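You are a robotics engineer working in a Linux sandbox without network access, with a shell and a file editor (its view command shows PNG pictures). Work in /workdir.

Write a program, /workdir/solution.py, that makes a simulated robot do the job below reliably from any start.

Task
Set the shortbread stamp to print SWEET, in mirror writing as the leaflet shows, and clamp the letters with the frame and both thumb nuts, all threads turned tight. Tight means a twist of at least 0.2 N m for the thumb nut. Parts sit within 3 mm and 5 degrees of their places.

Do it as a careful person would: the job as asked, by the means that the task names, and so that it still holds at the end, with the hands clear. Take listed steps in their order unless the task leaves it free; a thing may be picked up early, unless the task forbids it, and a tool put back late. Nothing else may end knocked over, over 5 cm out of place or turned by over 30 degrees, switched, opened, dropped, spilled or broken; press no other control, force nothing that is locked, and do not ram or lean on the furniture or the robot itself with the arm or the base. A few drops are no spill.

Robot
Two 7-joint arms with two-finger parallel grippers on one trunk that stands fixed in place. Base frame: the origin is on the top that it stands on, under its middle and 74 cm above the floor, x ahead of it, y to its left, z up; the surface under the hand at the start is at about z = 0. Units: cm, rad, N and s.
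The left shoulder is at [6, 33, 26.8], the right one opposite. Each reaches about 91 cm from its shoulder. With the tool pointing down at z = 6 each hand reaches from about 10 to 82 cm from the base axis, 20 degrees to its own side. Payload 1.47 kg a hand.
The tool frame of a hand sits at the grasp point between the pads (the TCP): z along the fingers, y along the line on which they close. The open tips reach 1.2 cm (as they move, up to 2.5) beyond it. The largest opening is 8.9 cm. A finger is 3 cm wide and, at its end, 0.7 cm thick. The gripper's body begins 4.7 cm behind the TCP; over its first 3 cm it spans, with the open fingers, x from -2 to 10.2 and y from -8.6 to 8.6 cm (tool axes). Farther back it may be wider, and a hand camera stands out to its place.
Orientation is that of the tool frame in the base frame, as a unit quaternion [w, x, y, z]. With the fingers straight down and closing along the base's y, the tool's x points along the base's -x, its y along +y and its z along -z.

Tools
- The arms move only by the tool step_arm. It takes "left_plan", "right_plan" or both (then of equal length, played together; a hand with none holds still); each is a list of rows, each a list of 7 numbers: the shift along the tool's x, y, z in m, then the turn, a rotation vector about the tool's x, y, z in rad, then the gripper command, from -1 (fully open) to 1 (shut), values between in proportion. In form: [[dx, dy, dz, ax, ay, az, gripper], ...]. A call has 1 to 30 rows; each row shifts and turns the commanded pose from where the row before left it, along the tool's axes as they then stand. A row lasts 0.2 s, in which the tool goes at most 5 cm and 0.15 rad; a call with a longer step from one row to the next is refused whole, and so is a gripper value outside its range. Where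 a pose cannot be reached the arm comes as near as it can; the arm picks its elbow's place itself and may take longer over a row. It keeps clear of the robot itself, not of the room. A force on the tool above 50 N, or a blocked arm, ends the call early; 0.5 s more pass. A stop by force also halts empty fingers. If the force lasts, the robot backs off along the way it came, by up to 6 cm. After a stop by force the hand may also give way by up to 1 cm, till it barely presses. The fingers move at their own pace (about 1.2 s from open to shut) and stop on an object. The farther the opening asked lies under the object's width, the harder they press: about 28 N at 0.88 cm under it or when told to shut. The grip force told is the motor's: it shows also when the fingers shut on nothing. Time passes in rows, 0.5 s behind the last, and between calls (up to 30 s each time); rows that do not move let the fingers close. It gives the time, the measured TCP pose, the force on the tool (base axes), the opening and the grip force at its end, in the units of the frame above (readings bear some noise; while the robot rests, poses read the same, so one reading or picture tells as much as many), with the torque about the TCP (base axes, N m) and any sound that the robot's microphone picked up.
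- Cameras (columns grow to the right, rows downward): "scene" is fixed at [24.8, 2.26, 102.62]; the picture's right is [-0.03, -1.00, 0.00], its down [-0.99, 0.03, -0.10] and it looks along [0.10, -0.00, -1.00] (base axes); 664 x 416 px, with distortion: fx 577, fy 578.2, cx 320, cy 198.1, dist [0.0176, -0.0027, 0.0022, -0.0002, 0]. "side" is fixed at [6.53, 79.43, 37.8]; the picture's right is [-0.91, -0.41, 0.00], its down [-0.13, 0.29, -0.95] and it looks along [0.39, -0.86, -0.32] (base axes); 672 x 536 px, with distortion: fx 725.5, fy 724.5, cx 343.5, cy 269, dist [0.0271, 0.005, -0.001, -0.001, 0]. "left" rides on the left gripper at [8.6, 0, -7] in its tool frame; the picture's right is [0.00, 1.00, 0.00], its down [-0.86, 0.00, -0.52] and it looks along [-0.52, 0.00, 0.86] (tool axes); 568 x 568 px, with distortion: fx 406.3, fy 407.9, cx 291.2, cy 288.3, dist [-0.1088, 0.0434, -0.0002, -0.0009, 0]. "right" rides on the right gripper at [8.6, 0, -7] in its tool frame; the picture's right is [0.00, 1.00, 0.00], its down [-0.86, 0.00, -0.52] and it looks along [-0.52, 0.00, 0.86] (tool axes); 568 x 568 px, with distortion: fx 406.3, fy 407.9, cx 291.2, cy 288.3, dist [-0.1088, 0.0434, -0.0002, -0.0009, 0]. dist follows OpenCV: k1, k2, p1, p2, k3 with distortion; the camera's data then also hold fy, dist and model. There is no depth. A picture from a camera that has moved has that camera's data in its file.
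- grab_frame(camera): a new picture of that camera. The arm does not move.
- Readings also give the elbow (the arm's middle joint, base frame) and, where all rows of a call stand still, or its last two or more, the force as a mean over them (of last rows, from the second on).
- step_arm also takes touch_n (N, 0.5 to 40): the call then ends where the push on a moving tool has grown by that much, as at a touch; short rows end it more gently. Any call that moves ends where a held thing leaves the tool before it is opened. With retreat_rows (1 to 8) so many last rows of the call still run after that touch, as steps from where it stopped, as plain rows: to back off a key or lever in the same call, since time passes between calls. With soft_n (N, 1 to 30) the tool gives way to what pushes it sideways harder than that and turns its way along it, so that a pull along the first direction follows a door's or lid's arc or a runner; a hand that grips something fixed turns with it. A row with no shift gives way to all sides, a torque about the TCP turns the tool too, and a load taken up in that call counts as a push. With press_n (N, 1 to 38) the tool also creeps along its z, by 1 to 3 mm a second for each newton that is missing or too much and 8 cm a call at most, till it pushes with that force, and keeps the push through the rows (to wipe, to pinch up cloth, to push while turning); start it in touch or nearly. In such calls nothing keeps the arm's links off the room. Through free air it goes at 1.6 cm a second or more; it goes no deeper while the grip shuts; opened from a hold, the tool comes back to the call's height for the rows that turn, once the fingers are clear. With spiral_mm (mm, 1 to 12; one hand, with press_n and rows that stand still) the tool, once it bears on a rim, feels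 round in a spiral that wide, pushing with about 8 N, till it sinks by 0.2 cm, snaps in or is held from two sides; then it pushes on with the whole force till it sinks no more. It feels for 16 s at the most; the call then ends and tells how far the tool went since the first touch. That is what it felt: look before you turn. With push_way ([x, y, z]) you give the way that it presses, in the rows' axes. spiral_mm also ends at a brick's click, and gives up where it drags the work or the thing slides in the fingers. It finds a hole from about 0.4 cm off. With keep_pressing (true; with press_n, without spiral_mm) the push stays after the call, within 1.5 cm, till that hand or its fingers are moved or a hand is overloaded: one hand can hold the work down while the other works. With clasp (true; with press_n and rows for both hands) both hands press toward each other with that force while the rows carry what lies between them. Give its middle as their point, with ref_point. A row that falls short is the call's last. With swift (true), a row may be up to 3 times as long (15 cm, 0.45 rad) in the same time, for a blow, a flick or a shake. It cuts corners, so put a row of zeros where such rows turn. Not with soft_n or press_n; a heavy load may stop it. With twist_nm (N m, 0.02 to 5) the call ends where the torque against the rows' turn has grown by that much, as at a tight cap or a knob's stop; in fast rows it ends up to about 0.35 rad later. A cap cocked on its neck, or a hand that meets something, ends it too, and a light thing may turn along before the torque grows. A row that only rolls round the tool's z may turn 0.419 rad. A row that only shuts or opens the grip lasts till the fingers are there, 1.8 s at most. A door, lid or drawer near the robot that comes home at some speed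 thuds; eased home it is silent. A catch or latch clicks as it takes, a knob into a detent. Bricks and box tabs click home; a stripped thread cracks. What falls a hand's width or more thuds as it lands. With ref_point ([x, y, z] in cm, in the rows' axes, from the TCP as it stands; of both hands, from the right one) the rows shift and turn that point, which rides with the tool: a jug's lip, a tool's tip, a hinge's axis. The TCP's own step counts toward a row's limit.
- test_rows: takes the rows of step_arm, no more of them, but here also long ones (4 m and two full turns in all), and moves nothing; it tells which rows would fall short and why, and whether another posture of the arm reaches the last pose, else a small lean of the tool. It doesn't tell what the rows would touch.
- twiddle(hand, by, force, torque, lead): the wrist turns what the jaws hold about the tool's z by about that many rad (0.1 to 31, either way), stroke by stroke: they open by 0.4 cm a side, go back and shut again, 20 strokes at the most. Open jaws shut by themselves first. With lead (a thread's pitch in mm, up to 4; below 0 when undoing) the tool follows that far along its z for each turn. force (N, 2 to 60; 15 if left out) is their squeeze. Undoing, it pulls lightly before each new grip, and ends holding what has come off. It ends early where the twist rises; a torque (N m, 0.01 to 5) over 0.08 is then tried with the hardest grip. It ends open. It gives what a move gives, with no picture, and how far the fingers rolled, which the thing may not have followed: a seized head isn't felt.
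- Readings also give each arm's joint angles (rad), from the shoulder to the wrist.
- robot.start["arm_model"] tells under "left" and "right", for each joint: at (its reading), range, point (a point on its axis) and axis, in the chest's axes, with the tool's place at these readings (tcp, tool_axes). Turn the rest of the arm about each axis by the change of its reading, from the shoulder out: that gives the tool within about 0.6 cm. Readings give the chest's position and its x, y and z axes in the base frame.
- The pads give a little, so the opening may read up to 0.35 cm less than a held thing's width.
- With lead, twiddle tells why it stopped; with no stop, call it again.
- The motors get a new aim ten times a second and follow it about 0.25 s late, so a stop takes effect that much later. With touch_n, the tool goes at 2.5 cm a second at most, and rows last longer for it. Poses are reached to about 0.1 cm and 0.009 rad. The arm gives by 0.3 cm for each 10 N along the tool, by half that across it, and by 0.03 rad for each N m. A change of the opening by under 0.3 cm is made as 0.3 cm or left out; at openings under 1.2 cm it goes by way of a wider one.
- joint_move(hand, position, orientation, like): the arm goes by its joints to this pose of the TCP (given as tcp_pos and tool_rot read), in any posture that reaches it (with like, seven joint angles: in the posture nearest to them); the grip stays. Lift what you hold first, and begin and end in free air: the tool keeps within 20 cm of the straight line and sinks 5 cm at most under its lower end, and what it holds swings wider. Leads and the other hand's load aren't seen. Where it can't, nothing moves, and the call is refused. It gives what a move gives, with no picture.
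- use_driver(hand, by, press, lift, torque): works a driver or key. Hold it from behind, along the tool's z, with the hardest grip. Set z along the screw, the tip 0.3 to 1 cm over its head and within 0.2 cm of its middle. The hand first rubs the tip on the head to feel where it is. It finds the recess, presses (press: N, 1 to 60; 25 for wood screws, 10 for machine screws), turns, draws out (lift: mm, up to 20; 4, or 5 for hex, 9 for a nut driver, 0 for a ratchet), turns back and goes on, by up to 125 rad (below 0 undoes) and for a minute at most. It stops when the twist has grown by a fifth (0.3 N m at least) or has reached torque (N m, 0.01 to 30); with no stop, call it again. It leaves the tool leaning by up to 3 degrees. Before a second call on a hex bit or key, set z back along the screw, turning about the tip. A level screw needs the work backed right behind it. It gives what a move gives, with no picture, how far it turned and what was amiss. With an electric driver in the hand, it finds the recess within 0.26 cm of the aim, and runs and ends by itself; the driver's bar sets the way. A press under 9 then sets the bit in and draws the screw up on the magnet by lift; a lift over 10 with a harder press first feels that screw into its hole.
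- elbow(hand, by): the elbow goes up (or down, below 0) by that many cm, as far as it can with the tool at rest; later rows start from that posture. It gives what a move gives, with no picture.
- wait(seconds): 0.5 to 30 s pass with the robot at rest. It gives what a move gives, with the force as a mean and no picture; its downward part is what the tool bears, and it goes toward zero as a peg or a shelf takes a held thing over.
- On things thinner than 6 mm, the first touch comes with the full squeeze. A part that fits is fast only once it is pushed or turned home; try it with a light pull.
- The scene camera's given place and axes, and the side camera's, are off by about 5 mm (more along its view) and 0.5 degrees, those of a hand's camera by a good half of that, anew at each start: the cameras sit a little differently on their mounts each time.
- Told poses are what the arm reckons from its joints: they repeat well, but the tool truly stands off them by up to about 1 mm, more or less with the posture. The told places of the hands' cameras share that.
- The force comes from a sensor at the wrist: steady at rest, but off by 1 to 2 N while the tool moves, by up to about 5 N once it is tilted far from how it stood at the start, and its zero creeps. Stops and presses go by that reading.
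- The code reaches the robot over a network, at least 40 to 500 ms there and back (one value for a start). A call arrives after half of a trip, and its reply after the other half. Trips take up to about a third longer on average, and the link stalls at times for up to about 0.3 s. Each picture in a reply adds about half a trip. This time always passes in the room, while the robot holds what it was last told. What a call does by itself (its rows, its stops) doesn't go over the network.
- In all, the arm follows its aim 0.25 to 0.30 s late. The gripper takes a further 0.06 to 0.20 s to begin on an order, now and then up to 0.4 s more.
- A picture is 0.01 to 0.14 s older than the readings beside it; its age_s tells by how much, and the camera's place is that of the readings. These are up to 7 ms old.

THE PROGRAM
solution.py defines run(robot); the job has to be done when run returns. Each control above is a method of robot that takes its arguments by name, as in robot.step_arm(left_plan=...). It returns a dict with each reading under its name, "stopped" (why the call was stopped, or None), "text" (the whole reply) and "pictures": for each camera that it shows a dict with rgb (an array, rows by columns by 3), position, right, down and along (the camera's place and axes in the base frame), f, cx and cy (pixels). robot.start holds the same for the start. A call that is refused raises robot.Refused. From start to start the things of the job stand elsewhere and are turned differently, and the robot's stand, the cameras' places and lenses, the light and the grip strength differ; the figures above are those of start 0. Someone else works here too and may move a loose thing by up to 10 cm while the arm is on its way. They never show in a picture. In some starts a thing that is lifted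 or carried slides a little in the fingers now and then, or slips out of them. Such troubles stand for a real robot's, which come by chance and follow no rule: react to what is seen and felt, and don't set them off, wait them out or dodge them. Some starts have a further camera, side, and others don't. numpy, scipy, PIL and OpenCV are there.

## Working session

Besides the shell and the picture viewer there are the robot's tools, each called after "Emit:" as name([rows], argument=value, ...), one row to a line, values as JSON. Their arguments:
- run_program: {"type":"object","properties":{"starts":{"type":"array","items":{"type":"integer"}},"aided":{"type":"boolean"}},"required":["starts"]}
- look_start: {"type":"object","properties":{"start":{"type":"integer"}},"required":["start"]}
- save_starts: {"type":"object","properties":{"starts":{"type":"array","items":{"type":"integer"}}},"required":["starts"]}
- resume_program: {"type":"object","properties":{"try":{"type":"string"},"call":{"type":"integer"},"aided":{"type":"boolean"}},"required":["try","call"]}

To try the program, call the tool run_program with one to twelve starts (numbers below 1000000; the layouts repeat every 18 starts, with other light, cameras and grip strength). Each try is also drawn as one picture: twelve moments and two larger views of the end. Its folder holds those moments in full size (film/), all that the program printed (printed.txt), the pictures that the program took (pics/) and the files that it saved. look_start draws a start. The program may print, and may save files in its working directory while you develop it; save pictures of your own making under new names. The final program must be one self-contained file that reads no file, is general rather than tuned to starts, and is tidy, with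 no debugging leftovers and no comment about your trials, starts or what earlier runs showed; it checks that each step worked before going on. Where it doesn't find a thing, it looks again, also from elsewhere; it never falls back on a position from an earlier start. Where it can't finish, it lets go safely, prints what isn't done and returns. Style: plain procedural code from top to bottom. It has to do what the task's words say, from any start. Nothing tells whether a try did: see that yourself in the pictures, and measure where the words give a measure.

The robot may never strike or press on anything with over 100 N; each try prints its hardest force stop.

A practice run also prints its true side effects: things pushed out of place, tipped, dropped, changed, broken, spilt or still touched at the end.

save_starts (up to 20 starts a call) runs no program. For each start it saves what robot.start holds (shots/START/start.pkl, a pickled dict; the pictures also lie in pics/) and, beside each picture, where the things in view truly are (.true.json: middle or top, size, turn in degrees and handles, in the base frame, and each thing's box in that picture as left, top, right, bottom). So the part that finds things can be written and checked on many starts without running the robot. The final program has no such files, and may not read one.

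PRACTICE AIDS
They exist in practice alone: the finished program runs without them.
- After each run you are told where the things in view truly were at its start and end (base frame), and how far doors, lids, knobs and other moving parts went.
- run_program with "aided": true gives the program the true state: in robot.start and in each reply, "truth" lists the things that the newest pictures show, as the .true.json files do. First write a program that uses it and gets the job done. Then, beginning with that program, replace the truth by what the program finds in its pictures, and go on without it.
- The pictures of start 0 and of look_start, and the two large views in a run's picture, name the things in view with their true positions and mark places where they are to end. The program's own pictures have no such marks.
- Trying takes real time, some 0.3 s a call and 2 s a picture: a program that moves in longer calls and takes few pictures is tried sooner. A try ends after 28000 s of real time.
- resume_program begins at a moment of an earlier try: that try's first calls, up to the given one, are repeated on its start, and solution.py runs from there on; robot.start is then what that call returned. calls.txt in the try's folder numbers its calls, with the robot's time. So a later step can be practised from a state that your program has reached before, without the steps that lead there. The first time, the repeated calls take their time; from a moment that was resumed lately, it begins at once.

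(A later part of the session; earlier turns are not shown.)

```bash
cd /workdir && cat src/p6_job.py; cat dev/dbg.py; cat dev/mk.sh dev/tr.sh dev/rs.py
```

```text
# ------------------------------------------------------------------- the job

TIGHTENING_NM = 0.3   # the twist that a nut is turned with
TIGHT_NM = 0.22       # the least twist that it has to bear
NUT_LEAD_IN = 0.38    # how far a nut slips over its stud before the thread takes
NUT_OPENING = NUT_WIDTH + 0.55
WRIST_END = 2.85      # the wrist rolls this far either way


def the_block():
    if not things_of("block"):
        NOW["look wide"] = True
        raise Setback("the block is not to be seen")
    return things_of("block")[0]


def turner(block_pose, seat):
    """The hand on a stud's side of the block."""
    return "left" if (block_pose @ seat - block_pose)[1, 3] > 0 else "right"


def nut_tool(point, yaw=0.0):
    """The tool pose for turning a nut whose middle is at this point."""
    return hand_down(*point, yaw) @ shift(z=0.25 - finger_reach(NUT_WIDTH))


def wound_back(hand, pose, grasp):
    """The turn of a nut's pose at which the wrist has the longest way to go."""
    postures = [(posture(hand, tool_for(pose @ twin, grasp)), twin) for twin in twins("nut")]
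    return best_first((-np.pi if joints is None or joints[6] < -WRIST_END else -joints[6], twin)
                      for joints, twin in postures)[0][1]


def holding_tool(block, pose, seat):
    """Where the other hand can hold the block, leaning away from a stud; or None."""
    far_end = pose @ turn(z=0 if seat[0, 3] > 0 else np.pi)
    for depth, x, pitch in itertools.product((1.0, 0.35), (7.8, 9.0, 6.8), (-0.5, -0.35)):
        tool = far_end @ hand_down(-x, 0, -depth, 0, pitch) @ shift(z=-finger_reach(5.0))
        if (finger_space(tool, 5.0 + OPENING, [block] + seated()) > 0.15
                and reaches(OTHER[turner(pose, seat)], tool)):
            return tool
    return None


def workable(block, pose):
    """Whether every step can be done with the block at this pose."""
    if pose[1, 0] > 0:
        pose = pose @ turn(z=np.pi)
    if lean(pose) > 0.025 or pose[1, 0] > -0.85 or not firm_under("block", pose):
        return False
    for kind, seat in STEPS:
        if kind != "nut":
            tool = tool_for(pose @ seat, mounting_grasps(kind)[0])
            if not any(feasible(hand, tool) for hand in HANDS):
                return False
        elif holding_tool(block, pose, seat) is None or not all(
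                feasible(turner(pose, seat), nut_tool((pose @ seat)[:3, 3], yaw)) for yaw in angles(8)):
            return False
    return True


def lay_block():
    """See to it that the block lies flat where both hands can work on it."""
    for _ in range(4):
        block = the_block()
        views = inspect_plate(block)
        for part in seated():
            if part["kind"] in COLOUR and not any(still_there(view, part) for view in views):
                NOW["things"] = all_but(part)
                raise Setback(f"the {name_of(part['kind'])} has left the block")
        if workable(block, block["pose"]):
            yaw = heading(block["pose"])
            if not seated():
                yaw = yaw % np.pi - np.pi
            set_pose(block, resting("block", shift(*block["pose"][:3, 3]) @ turn(z=yaw)))
            return
        relay(block, lambda pose: workable(block, pose))
    raise Setback("the block does not come to lie as it should")


def direct_way(thing, pose, seat):
    """A hand, a grasp and a twin of the pose with which a part goes straight to its seat; or None."""
    kind, block = thing["kind"], the_block()
    hands = [turner(block["pose"], seat)] if kind == "nut" else hands_for(pose[:3, 3])
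    for hand, grasp in itertools.product(hands, mounting_grasps(kind)):
        place = block["pose"] @ seat
        there = tool_for(place @ wound_back(hand, place, grasp) if kind == "nut" else place, grasp)
        if not reaches(hand, there) or (kind in STROKES and room_for(thing, place, grasp) < 0.1):
            continue
        rated = []
        for twin in twins(kind):
            tool, room = tool_for(pose @ twin, grasp), room_for(thing, pose @ twin, grasp)
            if room > 0.2 and reaches(hand, tool):
                roll = abs(posture(hand, tool)[6] - posture(hand, there)[6])
                rated.append((0.05 * roll - min(room, 0.8), pose @ twin))
        if rated:
            return hand, grasp, min(rated, key=lambda option: option[0])[1]
    return None


def line_up(hand, seat, rise):
    """Bring the held part near its seat and see both in one picture.

    rise is the height over the seat at which it may first touch. Gives the tool pose
    that seats it.
    """
    block, held = the_block(), NOW["held"][hand]
    # The frame would hide the block, so it waits on the robot's side of it.
    aside = -5.0 * np.sign(block["pose"][0, 1]) if held["kind"] == "frame" else 0.0
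    wait = 2.2 if held["kind"] in STROKES else 1.5
    travel(hand, tool_for(block["pose"] @ shift(0, aside, rise + wait) @ seat, held))
    view = look(hand)
    slid, swung = check_hold(hand, view)
    if not track([view], block):
        raise Setback("the block is not where it was")
    tool = tool_for(block["pose"] @ seat, held)
    if slid > 0.7 or swung > 0.2:
        raise Setback(f"the {name_of(held['kind'])} has slid in the fingers")
    if held["kind"] in STROKES and finger_space(tool, held["width"]) < 0.05:
        raise Setback("something is in the way on the block")
    glide(hand, shift(z=rise + wait) @ tool, 1.0)
    return tool


def feel_in(hand, tool, rise, play_cm):
    """Lower a part to its seat; where it meets a rim, feel for the opening. Tells whether it is in."""
    if glide(hand, shift(z=rise + 0.4) @ tool, 0.3, touch_n=2.5):
        glide(hand, shift(z=-0.5) @ tool, 0.1, touch_n=2)
    for search in ({}, {"spiral_mm": 3}, {"spiral_mm": 5}, {"spiral_mm": 5}):
        height = (tool_pose(hand) - tool)[2, 3]
        if height < play_cm or height > rise + 0.8:
            break
        play(hand, [np.zeros(6)] * (1 if search else 14), press_n=7, push_way=(-tool[2, :3]).tolist(),
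             **search)
    miss = (tool_pose(hand) - tool)[:3, 3]
    return -0.45 < miss[2] < play_cm and length(miss[:2]) < 1.2


def insert(hand, seat):
    """Put the held part on the block; a nut gets its first half turn."""
    held, block = NOW["held"][hand], the_block()
    if held["kind"] == "nut":
        seat = shift(seat[0, 3], 0, STUD_HEIGHT - NUT_LEAD_IN + NUT_HALF)
        seat = seat @ wound_back(hand, block["pose"] @ seat, held)
        rise, play_cm = NUT_LEAD_IN, 0.2
    else:
        rise, play_cm = (POCKET_DEPTH, 0.45) if held["kind"] in STROKES else (2.0, 0.6)
    tool = line_up(hand, seat, rise)
    if not feel_in(hand, tool, rise, play_cm):
        raise Setback(f"the {name_of(held['kind'])} did not find its seat")
    if held["kind"] == "nut":
        down = -held["pose"][:3, 2]
        play(hand, [np.r_[0, 0, 0, 0.14 * down]] * 26, press_n=4, push_way=down.tolist(),
             ref_point=held["pose"][:3, 3].tolist())
    # Feeling for the seat may have drawn the block along.
    drawn = (tool_pose(hand) @ held["pose"] - block["pose"] @ seat)[:2, 3]
    if length(drawn) > 0.15:
        set_pose(block, shift(*drawn) @ block["pose"])
    release(hand, block["pose"] @ seat)


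def roll(hand, by, stride, lead=0.0, **options):
    """Roll the tool about its axis, going lead cm along it for each turn."""
    count = int(np.ceil(abs(by) / stride + 1e-6))
    return play(hand, [np.array([0, 0, lead / (2 * np.pi), 0, 0, 1]) * by / count] * count, **options)


def screw_down(hand, lowest):
    """Turn the nut between the fingers, stroke by stroke. Tells whether it has come tight.

    The tool follows it down, but not below the given height.
    """
    for _ in range(14):
        roll(hand, -WRIST_END - reading(hand, "joint angles")[6], 0.4)
        settle()
        free = reading(hand, "ft_torque")[2]
        if abs(grip(hand, NUT_WIDTH - SQUEEZE) - NUT_WIDTH) > 0.3:
            raise Setback("the fingers did not shut on the nut as they should")
        lead = THREAD_PITCH * (tool_pose(hand)[2, 3] > lowest)
        if not roll(hand, 2 * WRIST_END - 0.8, 0.25, lead, twist_nm=0.1):
            way = np.clip(WRIST_END - reading(hand, "joint angles")[6], 0.1, 1.7)
            held_up = not roll(hand, way, 0.06, twist_nm=max(
                0.03, TIGHTENING_NM - (reading(hand, "ft_torque")[2] - free)))
            twist = reading(hand, "ft_torque")[2] - free
            if twist > TIGHT_NM:
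                return True
        grip(hand, NUT_OPENING)
    return False


def tighten(nut, seat):
    """Screw a nut on its stud down while the other hand holds the block. Tells whether it is tight."""
    block = the_block()
    hand = turner(block["pose"], seat)
    helper, holding = OTHER[hand], holding_tool(block, block["pose"], seat)
    if holding is None:
        raise Setback("there is no room to hold the block")
    home = (block["pose"] @ seat)[:3, 3]
    nut["pose"] = shift(*home[:2], np.clip(nut["pose"][2, 3], home[2], home[2] + 0.65))
    park(helper)
    grip(hand, NUT_OPENING)
    travel(hand, raised(nut_tool(nut["pose"][:3, 3]), HOVER))
    grip(helper, 5.0 + OPENING)
    travel(helper, raised(holding, HOVER))
    reach_round(helper, holding)
    if abs(grip(helper, 5.0 - SQUEEZE) - 5.0) > 0.35:
        raise Setback("the fingers did not shut on the block as they should")
    sight(hand, nut)
    reach_round(hand, nut_tool(nut["pose"][:3, 3]))
    tight = screw_down(hand, nut_tool(home)[2, 3] + 0.05)
    nut["pose"] = shift(*home)
    for each, gap in ((hand, NUT_OPENING), (helper, 5.0 + OPENING)):
        grip(each, gap)
        glide(each, raised(NOW["aim"][each], HOVER), 0.7)
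    park(helper)
    return tight


def mount(kind, seat):
    """Do one step of the leaflet, until a close look shows the part in its seat."""
    tight = False
    for _ in range(7):
        thing = find(kind, (the_block()["pose"] @ seat)[:3, 3])
        place = the_block()["pose"] @ seat
        miss = min((offset(place, thing["pose"] @ twin) for twin in twins(kind)),
                   key=lambda miss: abs(miss[5]))
        if kind == "nut" and length(miss[:2]) < 0.6 and length(miss[3:5]) < 0.4:
            if not tight or miss[2] > 0.25:
                tight = tighten(thing, seat)
                continue
        elif length(miss[:2]) > 0.3 or abs(miss[2]) > 0.42 or length(miss[3:]) > (0.03 if kind == "frame" else 0.15):
            upright = lean(thing["pose"]) < 0.03 and thing.get("level", True)
            way = direct_way(thing, thing["pose"], seat) if upright else None
            if way is None:
                relay(thing, lambda pose: direct_way(thing, pose, seat) is not None)
            else:
                hand, grasp, thing["pose"] = way
                take(hand, thing, grasp)
                insert(hand, seat)
            continue
        thing.update(pose=place, seat=seat)
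        return
    raise Setback(f"the {name_of(kind)} does not go into its seat")


def steps_left():
    return [(kind, seat) for kind, seat in STEPS
            if not any(np.array_equal(part["seat"], seat) for part in seated())]


def clear_hands():
    """Free both hands: open and lift the empty ones, and put aside what the others hold."""
    for hand in HANDS:
        if corners(load_boxes(hand, NOW["aim"][hand]))[..., 2].min() < 6:
            if not NOW["held"][hand]:
                grip(hand, min(WIDEST, max(NOW["gap"][hand], float(reading(hand, "finger_gap")) + 0.6)))
            glide(hand, raised(NOW["aim"][hand], HOVER + 1), 0.7)
    for hand in sorted(HANDS, key=lambda hand: NOW["held"][hand] is not None):
        if NOW["held"][hand]:
            put_aside(hand)
        park(hand)


def let_go():
    """As a last resort, lower what is held until it bears on something and leave it there."""
    for hand in HANDS:
        if NOW["held"][hand]:
            NOW["held"][hand] = None
            glide(hand, shift(z=2 - NOW["aim"][hand][2, 3]) @ NOW["aim"][hand], 0.3, touch_n=3)
            grip(hand, float(reading(hand, "finger_gap")) + OPENING)
            glide(hand, raised(NOW["aim"][hand], 10))


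def begin(robot):
    """Take in what the start tells about the arms and their cameras."""
    start = robot.start
    chest = shift(*start["chest position"])
    chest[:3, :3] = np.transpose(start["chest axes"])
    NOW.update({"robot": robot, "reply": start, "arms": start["arm_model"], "chest": chest,
                "things": [], "held": dict.fromkeys(HANDS), "gap": dict.fromkeys(HANDS, WIDEST),
                "aim": {}, "told mount": {}, "mount": {}, "mount fit": dict.fromkeys(HANDS, 0.6),
                "cast": {}, "setbacks": 0, "failures": 0, "look wide": False,
                # Until it is found, the board is thought of as far out of the way.
                "board": shift(300) @ turn(z=-np.pi / 2), "board found": False})
    for hand in HANDS:
        picture = start["pictures"][hand]
        NOW["aim"][hand] = tool_pose(hand)
        NOW["mount"][hand] = NOW["told mount"][hand] = inverse(tool_pose(hand)) @ told_pose(picture)
        NOW["cast"][hand] = colour_cast(picture)
        refine_mount(hand, picture)


def run(robot):
    begin(robot)
    # "failures" counts the setbacks since the last step that worked.
    while steps_left() and NOW["failures"] < 8 and NOW["setbacks"] < 30:
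        try:
            clear_hands()
            survey()
            lay_block()
            for kind, seat in steps_left():
                mount(kind, seat)
                NOW.update({"failures": 0, "look wide": False})
        except (Setback, robot.Refused) as trouble:
            print(f"Looking again: {trouble}.")
            NOW["failures"] += 1
            NOW["setbacks"] += 1
    try:
        clear_hands()
    except (Setback, robot.Refused):
        let_go()
    if steps_left():
        print("Not done: " + ", ".join(name_of(kind) for kind, _ in steps_left()) + ".")
    else:
        print("The stamp is set to print SWEET; the frame is on and both nuts are tight.")


# ---- development only
import pickle, time
np.set_printoptions(suppress=True, precision=2, linewidth=200)
LOG = []
OUT = open("trace.txt", "w")
def say(*a): print(NOW["reply"].get("clock"), *a, file=OUT, flush=True)
def D(o): return o * (1, 1, 1, 57.3, 57.3, 57.3)
def P(p): return None if p is None else np.r_[p[:3, 3], np.degrees([heading(p), lean(p)])]
STACK = []
def spy(name, after=None, before=None):
    f = globals()[name]
    def g(*a, **k):
        STACK.append(name); b = before(*a, **k) if before else None
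        try: r = f(*a, **k)
        except Setback as e:
            if not getattr(e, "said", 0): say("SETBACK", "/".join(STACK), e); e.said = 1
            raise
        finally: STACK.pop()
        if after: say(name, *after(r, b, *a, **k))
        return r
    globals()[name] = g
_hand_view = hand_view
def hand_view(hand, picture):
    v = _hand_view(hand, picture)
    LOG.append(dict(hand=hand, picture=picture, reply={k: x for k, x in NOW["reply"].items() if k != "pictures"}, truth=NOW.get("truth"), tag="/".join(STACK),
                    things=[dict(x) for x in NOW["things"]], held={h: x and dict(x) for h, x in NOW["held"].items()}))
    return v
def TH(ts): return "; ".join(f"{t['kind']} {P(t['pose']).round(1)} {t.get('misfit', 0):.2f}" for t in ts).replace("  ", " ").replace("  ", " ")
def IX(): return f"#{len(LOG) - 1}"
spy("survey", lambda r, b: (IX(), TH([t for t in NOW["things"] if "seat" not in t])))
spy("find", lambda r, b, k, n: (IX(), TH([r]), r.get("level"), (r["pose"][:3, 3] - n) if length(r["pose"][:3, 3] - n) < 2 else ""))
spy("inspect_plate", lambda r, b, p: (IX(), p["kind"], P(p["pose"])))
spy("sight", lambda r, b, h, t: (IX(), D(offset(b, t["pose"]))), lambda h, t: t["pose"])
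spy("track", lambda r, b, v, t: (IX(), bool(r), round(r, 2), D(offset(b, t["pose"]))), lambda v, t: t["pose"])
spy("check_hold", lambda r, b, h, v: (IX(), D(offset(b, NOW["held"][h]["pose"]))), lambda h, v: NOW["held"][h]["pose"])
spy("take", lambda r, b, h, t, g: (h, t["kind"], "gap", reading(h, "finger_gap"), reading(h, "grasp_force"), g["pose"][:3, 3], "q7", reading(h, "joint angles")[6]))
spy("put_down", lambda r, b, h, p: (h, P(p)))
spy("feel_in", lambda r, b, h, t, *a: (r, D(offset(t, tool_pose(h)))))
spy("roll", lambda r, b, h, by, *a, **k: (r, round(by, 2), tool_pose(h)[:3, 3], reading(h, "wrist_force"), reading(h, "ft_torque")[2], reading(h, "joint angles")[6], reading(h, "finger_gap"), reading(h, "grasp_force")))
for n in ("relay", "put_aside", "line_up", "insert", "tighten", "inspect", "clear_hands", "lay_block", "reach_round", "park"): spy(n)
T_MAX = 1900
class Enough(Exception): pass
class Spy:
    def __init__(s, r): s.r = r; s.start = r.start; s.Refused = r.Refused
    def __getattr__(s, name):
        def call(**kw):
            if NOW["failures"] >= 3 or NOW["reply"].get("clock", 0) > T_MAX + s.start.get("clock", 0): raise Enough()
            try: out = getattr(s.r, name)(**kw)
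            except s.Refused as e:
                say("   REFUSED", name, e); raise
            if out.get("truth"): NOW["truth"] = out["truth"]
            extra = " | ".join(l for l in out["text"].split("\n") if not l.startswith(("clock", "left_", "right_", "chest", "left joints", "right joints", "taken")))
            extra = extra.replace("the force on the tool changed by as much as was asked; the commanded pose now lies on the row's line, as far along as the tool got", "touch").replace("; the commanded pose is now the measured one", "")
            if kw.get("press_n") and not kw.get("spiral_mm"): extra += " pressed"
            if extra and not (extra.endswith("touch") and STACK[-1:] in (["feel_in"], ["put_down"])): say("   >", STACK[-1:], name, extra[:300])
            return out
        return call
_begin = begin
def begin(robot):
    if not robot.start["clock"]: return _begin(robot)
    NOW.update(pickle.load(open("/workdir/dev/resume.pkl", "rb")), robot=robot, reply=robot.start, failures=0)
    NOW["aim"] = {h: tool_pose(h) for h in HANDS}
    NOW["gap"] = {h: NOW["held"][h]["width"] - 1 if NOW["held"][h] else float(reading(h, "finger_gap")) for h in HANDS}
    if RESUME: exec(RESUME, globals())
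RESUME = ""
_run = run
def run(robot):
    t0 = time.time()
    try: _run(Spy(robot))
    except Enough: print("dev: enough")
    finally:
        say("real", round(time.time() - t0), "cpu", round(time.process_time()))
        pickle.dump(dict(log=LOG, now={k: v for k, v in NOW.items() if k not in ("robot", "reply")}), open("log.pkl", "wb"))
cd /workdir; cat src/p*.py dev/dbg.py > solution.py; python -m py_compile solution.py
# tr.sh run from to
awk -v a=${2:-0} -v b=${3:-99999} '$1>=a && $1<=b' /workdir/runs/$1/trace.txt | sed 's/  */ /g; s/\[ /[/g; s/ \]/]/g; s/-0\. /0 /g; s/ 0\. / 0 /g' | cut -c1-${W:-170}
import sys,glob,pickle
f=sorted(glob.glob(f'/workdir/runs/{sys.argv[1]}*/log.pkl'))[0];d=pickle.load(open(f,'rb'));i=int(sys.argv[2]);l=d['log'][i]
n=dict(d['now'],things=l['things'],held=l['held']);n['look wide']=False;n['setbacks']=0
pickle.dump(n,open('/workdir/dev/resume.pkl','wb'))
print(f,[x for x in open(f.replace('log.pkl','calls.txt')) if 'grab_frame' in x][i],l['tag'])
```

```bash
cd /workdir && cat src/p4_finding.py; ls runs | tail -30; ls runs/015_start7
```

```text
# ------------------------------------------------------------------- finding

MAP_STEP = 0.25
MAP = np.stack(np.meshgrid(np.arange(0, 85, MAP_STEP), np.arange(-85, 85, MAP_STEP)), axis=-1)


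def edge_map(views, images, z):
    """The direction of edges at height z as seen from above, as doubled angles."""
    total, count = np.zeros(MAP.shape, np.float32), np.full(MAP.shape[:2], 0.01, np.float32)
    for view, image in zip(views, images):
        pixels = project(view, np.dstack([MAP, np.full(count.shape, z)]))
        seen = cv2.erode(read(view["free"], pixels), np.ones((5, 5)))
        flat = np.atleast_3d(read(cv2.GaussianBlur(image, (0, 0), 0.8), pixels))
        dy, dx = np.gradient(flat, axis=(0, 1))
        doubled = np.dstack([(dy * dy - dx * dx).sum(axis=2), -2 * (dx * dy).sum(axis=2)])
        total += doubled * (seen / (length(doubled) + 0.015))[..., None]
        count += seen
    return total / count[..., None]


def likely_places(field, edges, z, count):
    """The level poses at which these edges match an edge map best."""
    middle = int(length(edges[:, :2]).max() / MAP_STEP) + 4
    field = np.pad(field, ((middle, middle), (middle, middle), (0, 0)))
    matches = []
    for yaw in np.arange(-np.pi, 0, 2 / middle):
        turned = turn(z=yaw)
        columns, rows = np.int32(np.round(carry(turned, edges[:, :3])[:, :2] / MAP_STEP)).T + middle
        x, y, _ = carry(turned, edges[:, 3:6]).T
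        pattern = np.zeros((2 * middle + 1, 2 * middle + 1, 2), np.float32)
        pattern[rows, columns] = np.c_[x * x - y * y, 2 * x * y]
        match = cv2.matchTemplate(field, cv2.GaussianBlur(pattern, (0, 0), 0.8), cv2.TM_CCORR)
        _, best, _, (column, row) = cv2.minMaxLoc(match)
        matches.append((best, shift(*MAP[row, column], z) @ turned))
    places = []
    for _, pose in sorted(matches, key=lambda match: -match[0]):
        if len(places) < count and all(length((pose - other)[:2, 3]) > 0.6 for other in places):
            places.append(pose)
    return places


def find_board(views):
    """Find the teal board; the leaflet stands at its far edge."""
    field = edge_map(views, [view["masks"]["teal"] for view in views], BOARD_TOP)
    pose = likely_places(field, EDGES["board"], BOARD_TOP, 1)[0]
    inside = carry(pose, rim(32, 7, 0, 1.0)[:, :3])
    teal = np.max([read(view["masks"]["teal"], project(view, inside)) for view in views], axis=0)
    if teal.mean() < 0.5:
        raise Setback("the work board is not to be seen")
    NOW["board"] = fit_edges(views, EDGES["board"], (), pose,
                             (0.5, 0.5, 1e-3, 1e-5, 1e-5, 0.02), (6, 4, 4))[0]


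def without_leaflet(view):
    """The same view, but for the leaflet with its drawings of all the parts."""
    return dict(view, free=view["free"] * (1 - covered(view, NOW["board"] @ LEAFLET, 0)))


def seated():
    return [thing for thing in NOW["things"] if "seat" in thing]


def shape_of(kind):
    """Edges and boxes of a thing; the block's include those of all that is seated on it."""
    parts = seated() if kind == "block" else []
    edges, boxes = EDGES[kind], BOXES[kind]
    for part in parts:
        if part["kind"] == "frame":
            edges = np.vstack([edges[edges[:, 2] > 0], moved_edges(part["seat"], EDGES["frame"])])
        elif part["kind"] in STROKES:
            in_pocket = (np.abs(edges[:, :2] - part["seat"][:2, 3]) < (0.9, 1.3)).all(axis=1)
            edges = np.vstack([edges[~in_pocket], moved_edges(part["seat"], rim(0.78, 0.88, BODY_TOP, 0.4))])
        boxes = np.vstack([boxes, solid_boxes(dict(part, pose=part["seat"]))])
    return edges, boxes


def set_pose(thing, pose):
    """Note a thing's pose; what is seated on the block goes along with it."""
    thing["pose"] = pose
    if thing["kind"] == "block":
        for part in seated():
            part["pose"] = pose @ part["seat"]


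def fit_plate(views, kind, pose, blockers=()):
    """Fit the block or the frame, which may lie aslant, from a rough pose."""
    edges, boxes = shape_of(kind)
    fits = [fit_edges(views, edges, boxes, pose @ turn(x, y), (0.5, 0.5, 0.5, 0.1, 0.1, 0.1),
                      (7, 5, 4, 3, 3, 2, 2), blockers)
            for x, y in ((0, 0), (0.3, 0), (-0.3, 0), (0, 0.15), (0, -0.15))]
    return max(fits, key=lambda fit: fit[2] * (1.03 if fit is fits[0] else 1))


def find_plate(views, kind):
    """Search the views for the block or the frame. Gives its pose, or None."""
    views = [without_leaflet(view) for view in views]
    images = [np.log(view["rgb"] + 15) for view in views]
    edges = shape_of(kind)[0]
    best, most = None, 0.5 * len(edges)
    for z in (3.2, 2.4) if kind == "block" else (2.5, 1.0, 4.5):
        for pose in likely_places(edge_map(views, images, z), edges, z, 3):
            points = carry(pose, edges[:, :3])
            view = max(views, key=lambda view: read(view["free"], project(view, points)).mean()
                       - 0.01 * length((view["pose"] - pose)[:3, 3]))
            pose, _, good = fit_plate([view], kind, pose)
            if good > most and colour_share(view, kind, pose) > 0.5:
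                best, most = pose, good
        if most > 0.75 * len(edges):
            break
    return best


def colour_share(view, kind, pose):
    """How much of a plate's top shows its own colour: the frame is grey, the bare block wooden."""
    framed = kind == "frame" or any(part["kind"] == "frame" for part in seated())
    pixels = project(view, carry(pose, rim(9.0, 1.75, 0, 0.5)[:, :3]))
    grey, wood = (read(view["masks"][name], pixels) for name in ("grey", "wood"))
    own, rival = (grey, wood) if framed else (wood, grey)
    free = read(view["free"], pixels)
    return (((own > 0.3) & (own > rival - 0.3)) * free).sum() / (free.sum() + 1)


def floor_under(points):
    """The height of the table or the board under each point."""
    on_board = (np.abs(carry(inverse(NOW["board"]), points)[..., :2]) < (33, 8)).all(axis=-1)
    return on_board * BOARD_TOP


def floors_near(*points):
    """The heights of what a small thing near one of these points may rest on."""
    floors = set()
    for point in points:
        sunken = [block["pose"][2, 3] - POCKET_DEPTH for block in things_of("block")
                  if over(block, point, -1.0)]
        floors.update(sunken or floor_under(point + ring(1.5, 0, 8)[:, :3]))
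        floors.update(plate["pose"][2, 3] for plate in things_of("block") + things_of("frame")
                      if over(plate, point, 1.0))
    return sorted(floors)


def nearest(things, point):
    return min(things, key=lambda thing: length(thing["pose"][:3, 3] - point))


def clashes(thing):
    """Whether a tile or nut would be where another one is known to be."""
    return any(length((other["pose"] - thing["pose"])[:3, 3]) < 1.2
               for other in NOW["things"] if other["kind"] in COLOUR)


def small_things():
    return [thing for thing in NOW["things"] if thing["kind"] in COLOUR and "seat" not in thing]


def in_plain_view(view, point, but=None):
    """Whether a small thing at this point would be seen whole."""
    points = point + ring(1.9, 0, 12)[:, :3] @ view["pose"][:3, :3].T
    if read(view["free"], project(view, points)).min() < 0.99:
        return False
    return not any(hidden(solid_boxes(other), view["pose"][:3, 3], point[None] + (0, 0, 0.6))[0]
                   for other in all_but(but) + in_hands())


def still_there(view, thing):
    """Whether a view shows the thing's colour at its place."""
    patch = cut_out(view, COLOUR[thing["kind"]], thing["pose"][:3, 3], ())
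    body = draw(patch, thing["kind"], thing["pose"])[..., :3].sum(axis=2) * patch["counts"]
    return (body * patch["mask"]).sum() >= 0.4 * body.sum()


def unexplained(view, known):
    """Colour and middle pixel of the patches that no known thing accounts for, largest first."""
    scale = view["focal"][0] / view["pose"][2, 3]
    open_to = view["free"]
    for thing in known:
        if thing["kind"] in COLOUR:
            open_to = open_to * (1 - covered(view, solid_boxes(thing), int(0.25 * scale)))
    patches = []
    for colour in sorted(set(COLOUR.values())):
        mask = cv2.morphologyEx(np.uint8(view["masks"][colour] * open_to > 0.6), cv2.MORPH_CLOSE,
                                np.ones((int(0.3 * scale) + 1,) * 2))
        _, _, stats, middles = cv2.connectedComponentsWithStats(mask)
        patches += [(area, colour, tuple(middle)) for area, middle
                    in zip(stats[1:, cv2.CC_STAT_AREA] / scale ** 2, middles[1:]) if 1.3 < area < 30]
    return [patch[1:] for patch in sorted(patches, reverse=True)[:15]]


def in_hands():
    return [dict(held, pose=tool_pose(hand) @ held["pose"])
            for hand, held in NOW["held"].items() if held]


def notice(view):
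    """Forget the tiles and nuts that have gone from a view and take note of new ones."""
    view = without_leaflet(view)
    for thing in small_things():
        if in_plain_view(view, thing["pose"][:3, 3], thing) and not still_there(view, thing):
            NOW["things"] = all_but(thing)
    held = in_hands()
    for colour, pixel in unexplained(view, NOW["things"] + held):
        floors = floors_near(at_height(view, pixel, 2.0))
        point = at_height(view, pixel, floors[-1] + 1.0)
        if in_plain_view(view, point):
            thing = identify([view], colour, point, floors, NOW["things"] + held)
            if doubt(thing) < 0.5 and not clashes(thing):
                NOW["things"].append(thing)


def hands_for(point):
    """Both hands, the nearer one first."""
    return sorted(HANDS, key=lambda hand: length((shoulder(hand) - point)[:2]))


def look_at(point, distance, sides=(0,)):
    """Views from above a point, one for each sideways shift; none if no hand gets there."""
    swivel = 0.5 * np.sin(2.4 * NOW["setbacks"])
    for pitch, hand, yaw in itertools.product((0.4, 0.0), hands_for(point), (0, 0.8, -0.8, 1.6, -1.6)):
        tools = [hand_down(*point, yaw + swivel, pitch)
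                 @ shift(0.39 * distance - 8.6, side, 7 - 0.92 * distance) for side in sides]
        if all(feasible(hand, tool) and finger_space(tool, WIDEST) > 0.7 for tool in tools):
            park(OTHER[hand])
            grip(hand, WIDEST)
            views = []
            for tool in tools:
                travel(hand, tool)
                views.append(look(hand))
            return views
    return []


def survey():
    """Look over the top and find the board and all the loose parts afresh."""
    rows = (41, 20, 62) if NOW["look wide"] else (41,)
    aside = 8 * np.sin(1.7 * NOW["setbacks"])
    views = [view for y in (46, 23, 0, -23, -46) for x in rows
             for view in look_at(np.array([x, y + aside, 0]), 40)]
    if not views:
        raise Setback("no hand gets over the top")
    if not NOW["board found"]:
        find_board(views)
        NOW["board found"] = True
    pose = find_plate(views, "block")
    NOW["things"] = things_of("block") + seated() if seated() else []
    if pose is not None:
        if not seated():
            NOW["things"] = [{"kind": "block"}]
        set_pose(NOW["things"][0], max((pose, pose @ turn(z=np.pi)),
                                       key=lambda twin: letters_seen(views, twin)))
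    if not things_of("frame"):
        pose = find_plate(views, "frame")
        NOW["things"] += [] if pose is None else [{"kind": "frame", "pose": pose}]
    for view in views:
        notice(view)


def letters_seen(views, pose):
    """How much of the seated tiles' colours shows where they would be with the block at a pose."""
    return sum(read(view["masks"][COLOUR[part["kind"]]],
                    project(view, carry(pose @ part["seat"], rim(0.6, 0.7, 0.9, 0.3)[:, :3]))).sum()
               for view in views for part in seated() if part["kind"] in STROKES)


def come_to_rest(kind, pose):
    """The pose of resting on the table or the board that a measured pose comes close to, if any."""
    for rest in RESTS if kind in STROKES else RESTS[:1]:
        between = pose @ inverse(rest)
        level = resting(kind, shift(*pose[:2, 3]) @ turn(z=heading(between)) @ rest)
        if lean(between) < 0.17 and abs(level[2, 3] - pose[2, 3]) < 0.4:
            return level
    return None


def resting(kind, pose):
    """The same pose, set down on the table or the board."""
    rounding = 0.04 if kind in STROKES else 0.0
    return shift(z=floor_under(pose[:3, 3]) + rounding - underside(kind, pose)) @ pose


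def in_front_of(thing):
    """The boxes of all that may hide a thing, drawn a little large."""
    others = all_but(thing, *(seated() if thing["kind"] == "block" else ())) + in_hands()
    return [part @ np.diag([1.1, 1.1, 1.1, 1] if other["kind"] in COLOUR else np.ones(4))
            for other in others for part in solid_boxes(other)]


def track(views, plate):
    """Follow a small move of the block or the frame over its support. Tells whether it is seen."""
    edges, boxes = shape_of(plate["kind"])
    starts = [(0, 0)] + list(itertools.product((-0.8, -0.4, 0, 0.4, 0.8), repeat=2))
    fits = [fit_edges(views, edges, boxes, plate["pose"] @ shift(*start), (0.3, 0.3, 0.02, 1e-4, 1e-4, 0.04),
                      (10, 6, 4, 2, 2) if index else (5, 3, 2, 2), in_front_of(plate))
            for index, start in enumerate(starts)]
    pose, share, good = max(fits, key=lambda fit: fit[1] * fit[2] * (1.1 if fit is fits[0] else 1))
    if share < 0.5 or good < 25:
        return False
    set_pose(plate, pose)
    return share


def inspect_plate(plate):
    """Look closely, from two sides, at the block or the frame."""
    views = look_at(plate["pose"][:3, 3], 27, (-5, 5))
    if views:
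        pose, share, good = fit_plate(views, plate["kind"], plate["pose"], in_front_of(plate))
        if share > 0.5 and good > 120:
            set_pose(plate, pose)
            return views
    raise Setback(f"the {plate['kind']} is not where it was")


def make_out(views, colour, pixel, earlier):
    """The tile or nut that the first of some close views shows at a pixel."""
    floors = floors_near(at_height(views[0], pixel, 1.5), at_height(views[0], pixel, 4.5))
    points = [at_height(views[0], pixel, floor + 1.0) for floor in floors]
    point = max(points, key=lambda point: sum(
        read(view["masks"][colour], project(view, point + ring(0.9, 0, 12)[:, :3])).sum() for view in views))
    hints = [thing for thing in earlier if length((thing["pose"][:3, 3] - point)[:2]) < 1.3]
    thing = identify(views, colour, point, floors, NOW["things"], hints)
    if thing["kind"] == "nut":
        slack, level = (0.2, 0.2, 0.2, 0.15, 0.15, 1e-5), shift(*thing["pose"][:3, 3])
        finer, share, _ = max((fit_edges(views, EDGES["nut"], BOXES["nut"], pose, slack, (6, 4, 3, 2, 2))
                               for pose in (thing["pose"], level)), key=lambda fit: fit[2])
        thing["pose"] = finer if share > 0.5 and lean(thing["pose"]) < 0.9 else thing["pose"]
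    level = come_to_rest(thing["kind"], thing["pose"])
    thing["level"] = level is not None
    if thing["level"]:
        patches = [cut_out(view, colour, level[:3, 3], NOW["things"]) for view in views]
        thing["pose"] = fit_colour(patches, thing["kind"], level, ON_THE_LEVEL)
    if thing["kind"] == "nut":
        thing["pose"] = thing["pose"] @ turn(z=heading(NOW["board"]) - heading(thing["pose"]))
    return thing


def inspect(point):
    """Look closely, from two sides, around a point. Notes the tiles and nuts there afresh and gives them."""
    views = [without_leaflet(view) for view in look_at(point, 19, (-6, 6))]
    for block in things_of("block"):
        if views and over(block, point, 1.0) and not track(views, block):
            raise Setback("the block is not where it was")
    earlier = [thing for thing in small_things() if length((thing["pose"][:3, 3] - point)[:2]) < 5.5]
    NOW["things"] = all_but(*earlier)
    earlier += [{"kind": kind, "pose": block["pose"] @ seat @ shift(z=0.5)}
                for block in things_of("block") for kind, seat in STEPS if kind == "nut"]
    found = []
    for order in (views, views[::-1]) if views else ():
        for colour, pixel in unexplained(order[0], NOW["things"]):
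            near = length((at_height(order[0], pixel, point[2]) - point)[:2]) < 7
            if near and not any(covered(order[0], solid_boxes(thing), 0)[int(pixel[1]), int(pixel[0])]
                                for thing in found if COLOUR[thing["kind"]] == colour):
                thing = make_out(order, colour, pixel, earlier)
                if doubt(thing) < 0.5 and not clashes(thing):
                    found.append(thing)
                    NOW["things"].append(thing)
    for view in views:
        notice(view)
    return found


def find(kind, near):
    """The loose part of a kind that lies nearest to a point, after a close look at it."""
    for _ in range(5):
        loose = [thing for thing in things_of(kind) if "seat" not in thing]
        alike = [thing for thing in small_things()
                 if COLOUR[thing["kind"]] == COLOUR.get(kind) and "level" not in thing]
        if not loose + alike:
            break
        thing = nearest(loose or alike, near)
        if kind not in COLOUR:
            inspect_plate(thing)
            return thing
        found = [one for one in inspect(thing["pose"][:3, 3]) if one["kind"] == kind]
        if found:
            return nearest(found, near)
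    NOW["look wide"] = True
    raise Setback(f"no {name_of(kind)} is to be seen")
007_start371
007_start373
007_start374
007_start375
007_start376
007_start377
008_start6
009_start6
010_start6
011_start6
012_start6
013_start6
014_start0
014_start1
014_start16
014_start2
014_start3
014_start6
015_start10
015_start11
015_start12
015_start13
015_start14
015_start15
015_start17
015_start4
015_start5
015_start7
015_start8
015_start9
calls.txt
film
film.png
log.pkl
pics
printed.txt
solution.py
trace.txt
```

```bash
cd /workdir && sh dev/tr.sh 015_start7 900 | head -90
```

```text
902.3 > ['roll'] step_arm stopped in row 3 (right hand): the torque grew by the amount asked
903.5 roll False 4.9 [40.16 3.21 6.68] [0.7 0.5 -0.4] 0.07 -2.642 2.45 23.1
903.5 > ['roll'] step_arm stopped in row 3 (right hand): the torque grew by the amount asked
904.6 roll False 1.7 [40.15 3.21 6.68] [0.5 0.4 -0.4] 0.04 -2.604 2.48 22.7
906.6 roll True -0.25 [40.17 3.17 6.66] [0.4 0.5 -0.7] 0.0 -2.838 3.08 0.1
909.2 > ['roll'] step_arm stopped in row 3 (right hand): the torque grew by the amount asked
910.4 roll False 4.9 [40.19 3.22 6.67] [0.9 0.2 -0.3] 0.05 -2.632 2.45 21.7
918.1 roll True 1.7 [40.13 3.18 6.64] [-0.5 -0.2 -0.5] 0.0 -1.028 2.52 28.0
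920.9 roll True -1.82 [40.16 3.22 6.61] [-0.1 0.5 -0.7] 0.0 -2.752 3.13 0.1
923.4 > ['roll'] step_arm stopped in row 2 (right hand): the torque grew by the amount asked
924.5 roll False 4.9 [40.15 3.23 6.65] [0.2 0.1 -0.3] 0.04 -2.627 2.45 23.5
924.5 > ['roll'] step_arm stopped in row 3 (right hand): the torque grew by the amount asked
925.6 roll False 1.7 [40.17 3.24 6.65] [0.4 0.4 -0.1] 0.03 -2.599 2.48 23.9
927.9 roll True -0.25 [40.18 3.24 6.66] [0.2 0.2 -0.5] 0.01 -2.833 3.08 0.2
930.4 > ['roll'] step_arm stopped in row 3 (right hand): the torque grew by the amount asked
931.6 roll False 4.9 [40.2 3.25 6.65] [0.3 0.9 -0.3] 0.04 -2.599 2.45 21.7
931.6 > ['roll'] step_arm stopped in row 3 (right hand): the torque grew by the amount asked
932.8 roll False 1.7 [40.18 3.25 6.64] [0.2 0.8 -0.5] 0.04 -2.55 2.48 28.2
935.1 roll True -0.3 [40.15 3.28 6.66] [0.1 0.4 -0.4] 0.0 -2.831 3.08 0.2
937.6 > ['roll'] step_arm stopped in row 3 (right hand): the torque grew by the amount asked
938.9 roll False 4.9 [40.19 3.24 6.66] [0.6 1.3 -0.3] 0.08 -2.581 2.48 21.8
938.9 > ['roll'] step_arm stopped in row 2 (right hand): the torque grew by the amount asked
939.9 roll False 1.7 [40.19 3.25 6.65] [0.3 1.2 -0.3] 0.02 -2.58 2.48 27.1
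942.0 roll True -0.28 [40.2 3.22 6.65] [0.3 0.4 -0.3] 0.01 -2.833 3.08 0.0
944.8 > ['roll'] step_arm stopped in row 3 (right hand): the torque grew by the amount asked
946.0 roll False 4.9 [40.13 3.2 6.65] [0.1 1.1 -0.1] 0.07 -2.581 2.45 22.7
946.0 > ['roll'] step_arm stopped in row 2 (right hand): the torque grew by the amount asked
947.1 roll False 1.7 [40.13 3.21 6.64] [0.1 0.7 -0.2] 0.05 -2.569 2.48 23.0
949.2 roll True -0.28 [40.11 3.25 6.66] [0.1 0.6 -0.3] 0.0 -2.836 3.08 0.2
951.7 > ['roll'] step_arm stopped in row 2 (right hand): the torque grew by the amount asked
952.9 roll False 4.9 [40.13 3.2 6.65] [0.4 1.3 -0.6] -0.05 -2.592 2.45 22.8
952.9 > ['roll'] step_arm stopped in row 3 (right hand): the torque grew by the amount asked
954.1 roll False 1.7 [40.12 3.2 6.64] [0.6 1. -0.4] 0.07 -2.552 2.48 27.6
956.2 roll True -0.3 [40.12 3.22 6.66] [0.3 0.3 -0.4] 0.01 -2.829 3.08 0.1
958.7 > ['roll'] step_arm stopped in row 3 (right hand): the torque grew by the amount asked
960.0 roll False 4.9 [40.13 3.2 6.65] [0.3 0.9 0.1] 0.06 -2.539 2.48 23.5
967.7 roll True 1.7 [40.04 3.19 6.61] [-1.5 0.2 -0.5] 0.02 -0.929 2.52 23.2
970.5 roll True -1.92 [40.01 3.27 6.65] [-0.1 0.7 -0.3] -0.01 -2.749 3.13 0.1
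973.0 > ['roll'] step_arm stopped in row 3 (right hand): the torque grew by the amount asked
974.2 roll False 4.9 [40.02 3.21 6.64] [0. -0.2 -0.3] 0.03 -2.567 2.45 23.9
974.2 > ['roll'] step_arm stopped in row 3 (right hand): the torque grew by the amount asked
975.3 roll False 1.7 [40.04 3.23 6.64] [0.3 0.2 -0.4] 0.06 -2.536 2.48 24.1
999.5 track #65 True 0.91 [0 -0.11 0 0 0 -0.64]
999.5 find #65 nut [40.1 3.1 4.3 -90. 1.2] 0.11 False [-0.2 -0.01 0.09]
1026.9 sight #66 [-0.24 0.05 0 0. 0 0.]
1033.0 roll True -0.54 [39.88 3.12 6.65] [0.3 0.5 -0.3] 0.0 -2.815 3.08 0.1
1035.6 > ['roll'] step_arm stopped in row 3 (right hand): the torque grew by the amount asked
1036.7 roll False 4.9 [39.84 3.17 6.65] [0.9 0.5 -0.2] 0.04 -2.658 2.45 22.0
1036.7 > ['roll'] step_arm stopped in row 3 (right hand): the torque grew by the amount asked
1037.8 roll False 1.7 [39.83 3.17 6.65] [0.2 0.6 0.] 0.06 -2.63 2.48 27.4
1040.1 roll True -0.22 [39.88 3.14 6.66] [0.2 0.6 -0.4] 0.0 -2.836 3.08 0.1
1042.6 > ['roll'] step_arm stopped in row 3 (right hand): the torque grew by the amount asked
1043.8 roll False 4.9 [39.85 3.18 6.66] [0.8 0.6 -0.3] 0.06 -2.623 2.48 22.5
1051.9 roll True 1.7 [39.83 3.15 6.61] [-1.5 -0.9 0.3] 0.02 -1.023 2.52 23.7
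1054.8 roll True -1.83 [39.8 3.22 6.66] [0.2 0.8 -0.2] 0.0 -2.745 3.13 0.0
1057.3 > ['roll'] step_arm stopped in row 2 (right hand): the torque grew by the amount asked
1058.3 roll False 4.9 [39.87 3.2 6.62] [0.8 0.2 -0.5] -0.02 -2.644 2.45 23.5
1058.3 > ['roll'] step_arm stopped in row 3 (right hand): the torque grew by the amount asked
1059.6 roll False 1.7 [39.83 3.2 6.61] [0.4 0.2 -0.3] 0.03 -2.567 2.48 24.4
1062.1 roll True -0.28 [39.85 3.21 6.64] [0.3 0.5 -0.2] 0.0 -2.836 3.13 0.1
1064.6 > ['roll'] step_arm stopped in row 3 (right hand): the torque grew by the amount asked
1065.8 roll False 4.9 [39.87 3.22 6.64] [0.8 0.3 -0.3] 0.07 -2.604 2.45 24.7
1065.8 > ['roll'] step_arm stopped in row 2 (right hand): the torque grew by the amount asked
1066.8 roll False 1.7 [39.85 3.22 6.63] [0.3 0.4 -0.3] 0.07 -2.592 2.45 24.2
1068.9 roll True -0.26 [39.88 3.22 6.66] [0.2 0.5 -0.4] 0.0 -2.836 3.08 0.1
1071.4 > ['roll'] step_arm stopped in row 3 (right hand): the torque grew by the amount asked
1072.6 roll False 4.9 [39.88 3.22 6.65] [0.8 0.3 -0.4] 0.06 -2.587 2.45 22.9
1080.7 roll True 1.7 [39.84 3.19 6.61] [-1.1 -0.2 -0.3] 0.01 -0.976 2.52 23.2
1083.5 roll True -1.87 [39.83 3.22 6.6] [0. 0.4 -0.3] 0.0 -2.754 3.13 0.1
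1086.1 > ['roll'] step_arm stopped in row 3 (right hand): the torque grew by the amount asked
1087.2 roll False 4.9 [39.85 3.2 6.61] [0.5 0.1 -0.1] -0.07 -2.597 2.45 23.2
1095.5 roll True 1.7 [39.81 3.19 6.56] [-1.7 -1.1 -0.3] 0.04 -0.993 2.52 25.2
1098.9 roll True -1.86 [39.83 3.23 6.6] [0. 0.4 -0.2] 0.0 -2.752 3.13 0.1
1101.6 > ['roll'] step_arm stopped in row 3 (right hand): the torque grew by the amount asked
1102.8 roll False 4.9 [39.81 3.23 6.6] [0.5 0 0.1] -0.03 -2.595 2.45 23.4
1102.8 > ['roll'] step_arm stopped in row 13 (right hand): the torque grew by the amount asked
1106.6 roll False 1.7 [39.77 3.14 6.58] [0.2 -0.1 0.] 0.05 -1.932 2.48 24.0
1109.8 roll True -0.92 [39.73 3.14 6.56] [-0.1 0.4 -0.4] 0.0 -2.784 3.08 0.2
1112.3 > ['roll'] step_arm stopped in row 3 (right hand): the torque grew by the amount asked
1113.5 roll False 4.9 [39.78 3.17 6.6] [0.9 1.9 -0.2] 0.05 -2.534 2.48 22.0
1113.5 > ['roll'] step_arm stopped in row 3 (right hand): the torque grew by the amount asked
1114.7 roll False 1.7 [39.62 3.16 6.57] [0.3 0.9 0.2] 0.04 -2.503 2.48 27.9
1117.2 roll True -0.35 [39.62 3.2 6.61] [0.2 0.2 -0.2] 0.0 -2.819 3.08 0.1
1120.2 > ['roll'] step_arm stopped in row 3 (right hand): the torque grew by the amount asked
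1121.5 roll False 4.9 [39.64 3.17 6.59] [0.8 0.4 -0.4] 0.05 -2.506 2.48 22.3
1121.5 > ['roll'] step_arm stopped in row 24 (right hand): the torque grew by the amount asked
1127.6 roll False 1.7 [39.59 3.15 6.55] [-0.1 -0.3 -0.2] 0.06 -1.304 2.48 27.8
1131.1 roll True -1.55 [39.6 3.13 6.53] [0.1 0.3 -0.3] 0.0 -2.747 3.08 0.1
1133.6 > ['roll'] step_arm stopped in row 3 (right hand): the torque grew by the amount asked
1134.8 roll False 4.9 [39.6 3.17 6.61] [0.9 0.5 -0.2] 0.08 -2.503 2.45 22.6
```

```bash
cd /workdir && for s in 6 2 16 1 3; do echo == $s; W=330 sh dev/tr.sh 014_start$s | grep -E "twiddle|twist_borne|SETBACK" | cut -c1-330 | head -24; done
```

```text
== 6
167.3 SETBACK insert/line_up the W tile slipped out of the fingers
315.1 SETBACK insert/line_up the W tile slipped out of the fingers
592.4 SETBACK insert/line_up the E tile slipped out of the fingers
989.5 > ['tighten'] twiddle fingers rolled: 14.992 | strokes: 6
1042.1 > ['tighten'] twiddle fingers rolled: 14.992 | strokes: 6
1095.3 > ['tighten'] twiddle fingers rolled: 8.186 | strokes: 8
1165.5 > ['tighten'] twiddle fingers rolled: 1.833 | strokes: 4 | stopped: the twist at the wrist rose to the torque asked for
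1204.3 twist_borne 0.28 [42.05 2.77 6.75]
1328.6 > ['tighten'] twiddle fingers rolled: 14.992 | strokes: 6
1389.7 > ['tighten'] twiddle fingers rolled: 14.992 | strokes: 6
1450.5 > ['tighten'] twiddle fingers rolled: 7.924 | strokes: 5 | stopped: the twist at the wrist rose to the torque asked for
== 2
428.2 SETBACK take/sight the E tile has moved
504.4 SETBACK lay_block the S tile has left the block
1002.7 SETBACK insert/put_aside/put_down the S tile slipped out of the fingers
== 16
813.7 SETBACK take/sight the E tile has moved
1252.3 > ['tighten'] twiddle fingers rolled: 14.992 | strokes: 6
1305.5 > ['tighten'] twiddle fingers rolled: 14.992 | strokes: 6
1359.0 > ['tighten'] twiddle fingers rolled: 5.55 | strokes: 4 | stopped: the twist at the wrist rose to the torque asked for
1417.4 twist_borne 0.26 [42.18 2.21 6.61]
1417.4 > ['tighten'] twiddle fingers rolled: 12.322 | strokes: 7 | stopped: it turns too hard, or the strokes slip, at about 0.32 N m
== 1
151.6 SETBACK take/sight the S tile has moved
693.4 > ['tighten'] twiddle fingers rolled: 14.992 | strokes: 6
746.7 > ['tighten'] twiddle fingers rolled: 14.992 | strokes: 6
799.7 > ['tighten'] twiddle fingers rolled: 10.978 | strokes: 9 | stopped: the twist at the wrist rose to the torque asked for
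886.0 twist_borne 0.31 [39.77 8.46 6.86]
1005.1 > ['tighten'] twiddle fingers rolled: 14.992 | strokes: 6
1066.2 > ['tighten'] twiddle fingers rolled: 14.992 | strokes: 6
1126.9 > ['tighten'] twiddle fingers rolled: 6.981 | strokes: 4 | stopped: the twist at the wrist rose to the torque asked for
1170.6 twist_borne 0.32 [40.23 24.54 6.65]
1189.8 SETBACK relay the fingers cannot get at the nut
1305.9 > ['tighten'] twiddle fingers rolled: 6.126 | strokes: 7
1367.9 > ['tighten'] twiddle fingers rolled: 7.138 | strokes: 7
1427.5 > ['tighten'] twiddle fingers rolled: 4.957 | strokes: 5 | stopped: the grip shut on nothing
== 3
114.8 SETBACK find no S tile is to be seen
668.6 SETBACK relay/put_down the nut slipped out of the fingers
756.3 SETBACK relay/put_down the nut slipped out of the fingers
910.4 > ['tighten'] twiddle fingers rolled: 14.992 | strokes: 6
962.4 > ['tighten'] twiddle fingers rolled: 14.992 | strokes: 6
1014.8 > ['tighten'] twiddle fingers rolled: 10.821 | strokes: 7
1076.5 > ['tighten'] twiddle fingers rolled: 7.348 | strokes: 6 | stopped: the grip shut on nothing
1167.7 twist_borne 0.01 [39.14 -4.37 7.35]
1167.7 > ['tighten'] twiddle fingers rolled: 0.0 | strokes: 0 | stopped: the jaws are shut, and hold nothing
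1186.3 twist_borne 0.02 [39.12 -4.4 7.36]
1186.3 > ['tighten'] twiddle fingers rolled: 0.0 | strokes: 0 | stopped: the jaws are shut, and hold nothing
1204.9 twist_borne 0.01 [39.14 -4.33 7.34]
1204.9 > ['tighten'] twiddle fingers rolled: 0.0 | strokes: 0 | stopped: the jaws are shut, and hold nothing
1223.6 twist_borne 0.02 [39.13 -4.34 7.32]
1223.6 > ['tighten'] twiddle fingers rolled: 0.0 | strokes: 0 | stopped: the jaws are shut, and hold nothing
1242.4 twist_borne 0.01 [39.13 -4.35 7.33]
1288.1 > ['tighten'] twiddle fingers rolled: 14.992 | strokes: 7
1351.5 > ['tighten'] twiddle fingers rolled: 6.528 | strokes: 7 | stopped: the twist at the wrist rose to the torque asked for
1418.0 twist_borne 0.25 [39.2 -4.71 6.44]
1418.0 > ['tighten'] twiddle fingers rolled: 3.857 | strokes: 4 | stopped: the twist at the wrist rose to the torque asked for
1467.2 twist_borne 0.26 [39.13 -4.61 6.57]
1467.2 > ['tighten'] twiddle fingers rolled: 6.999 | strokes: 5 | stopped: the twist at the wrist rose to the torque asked for
```

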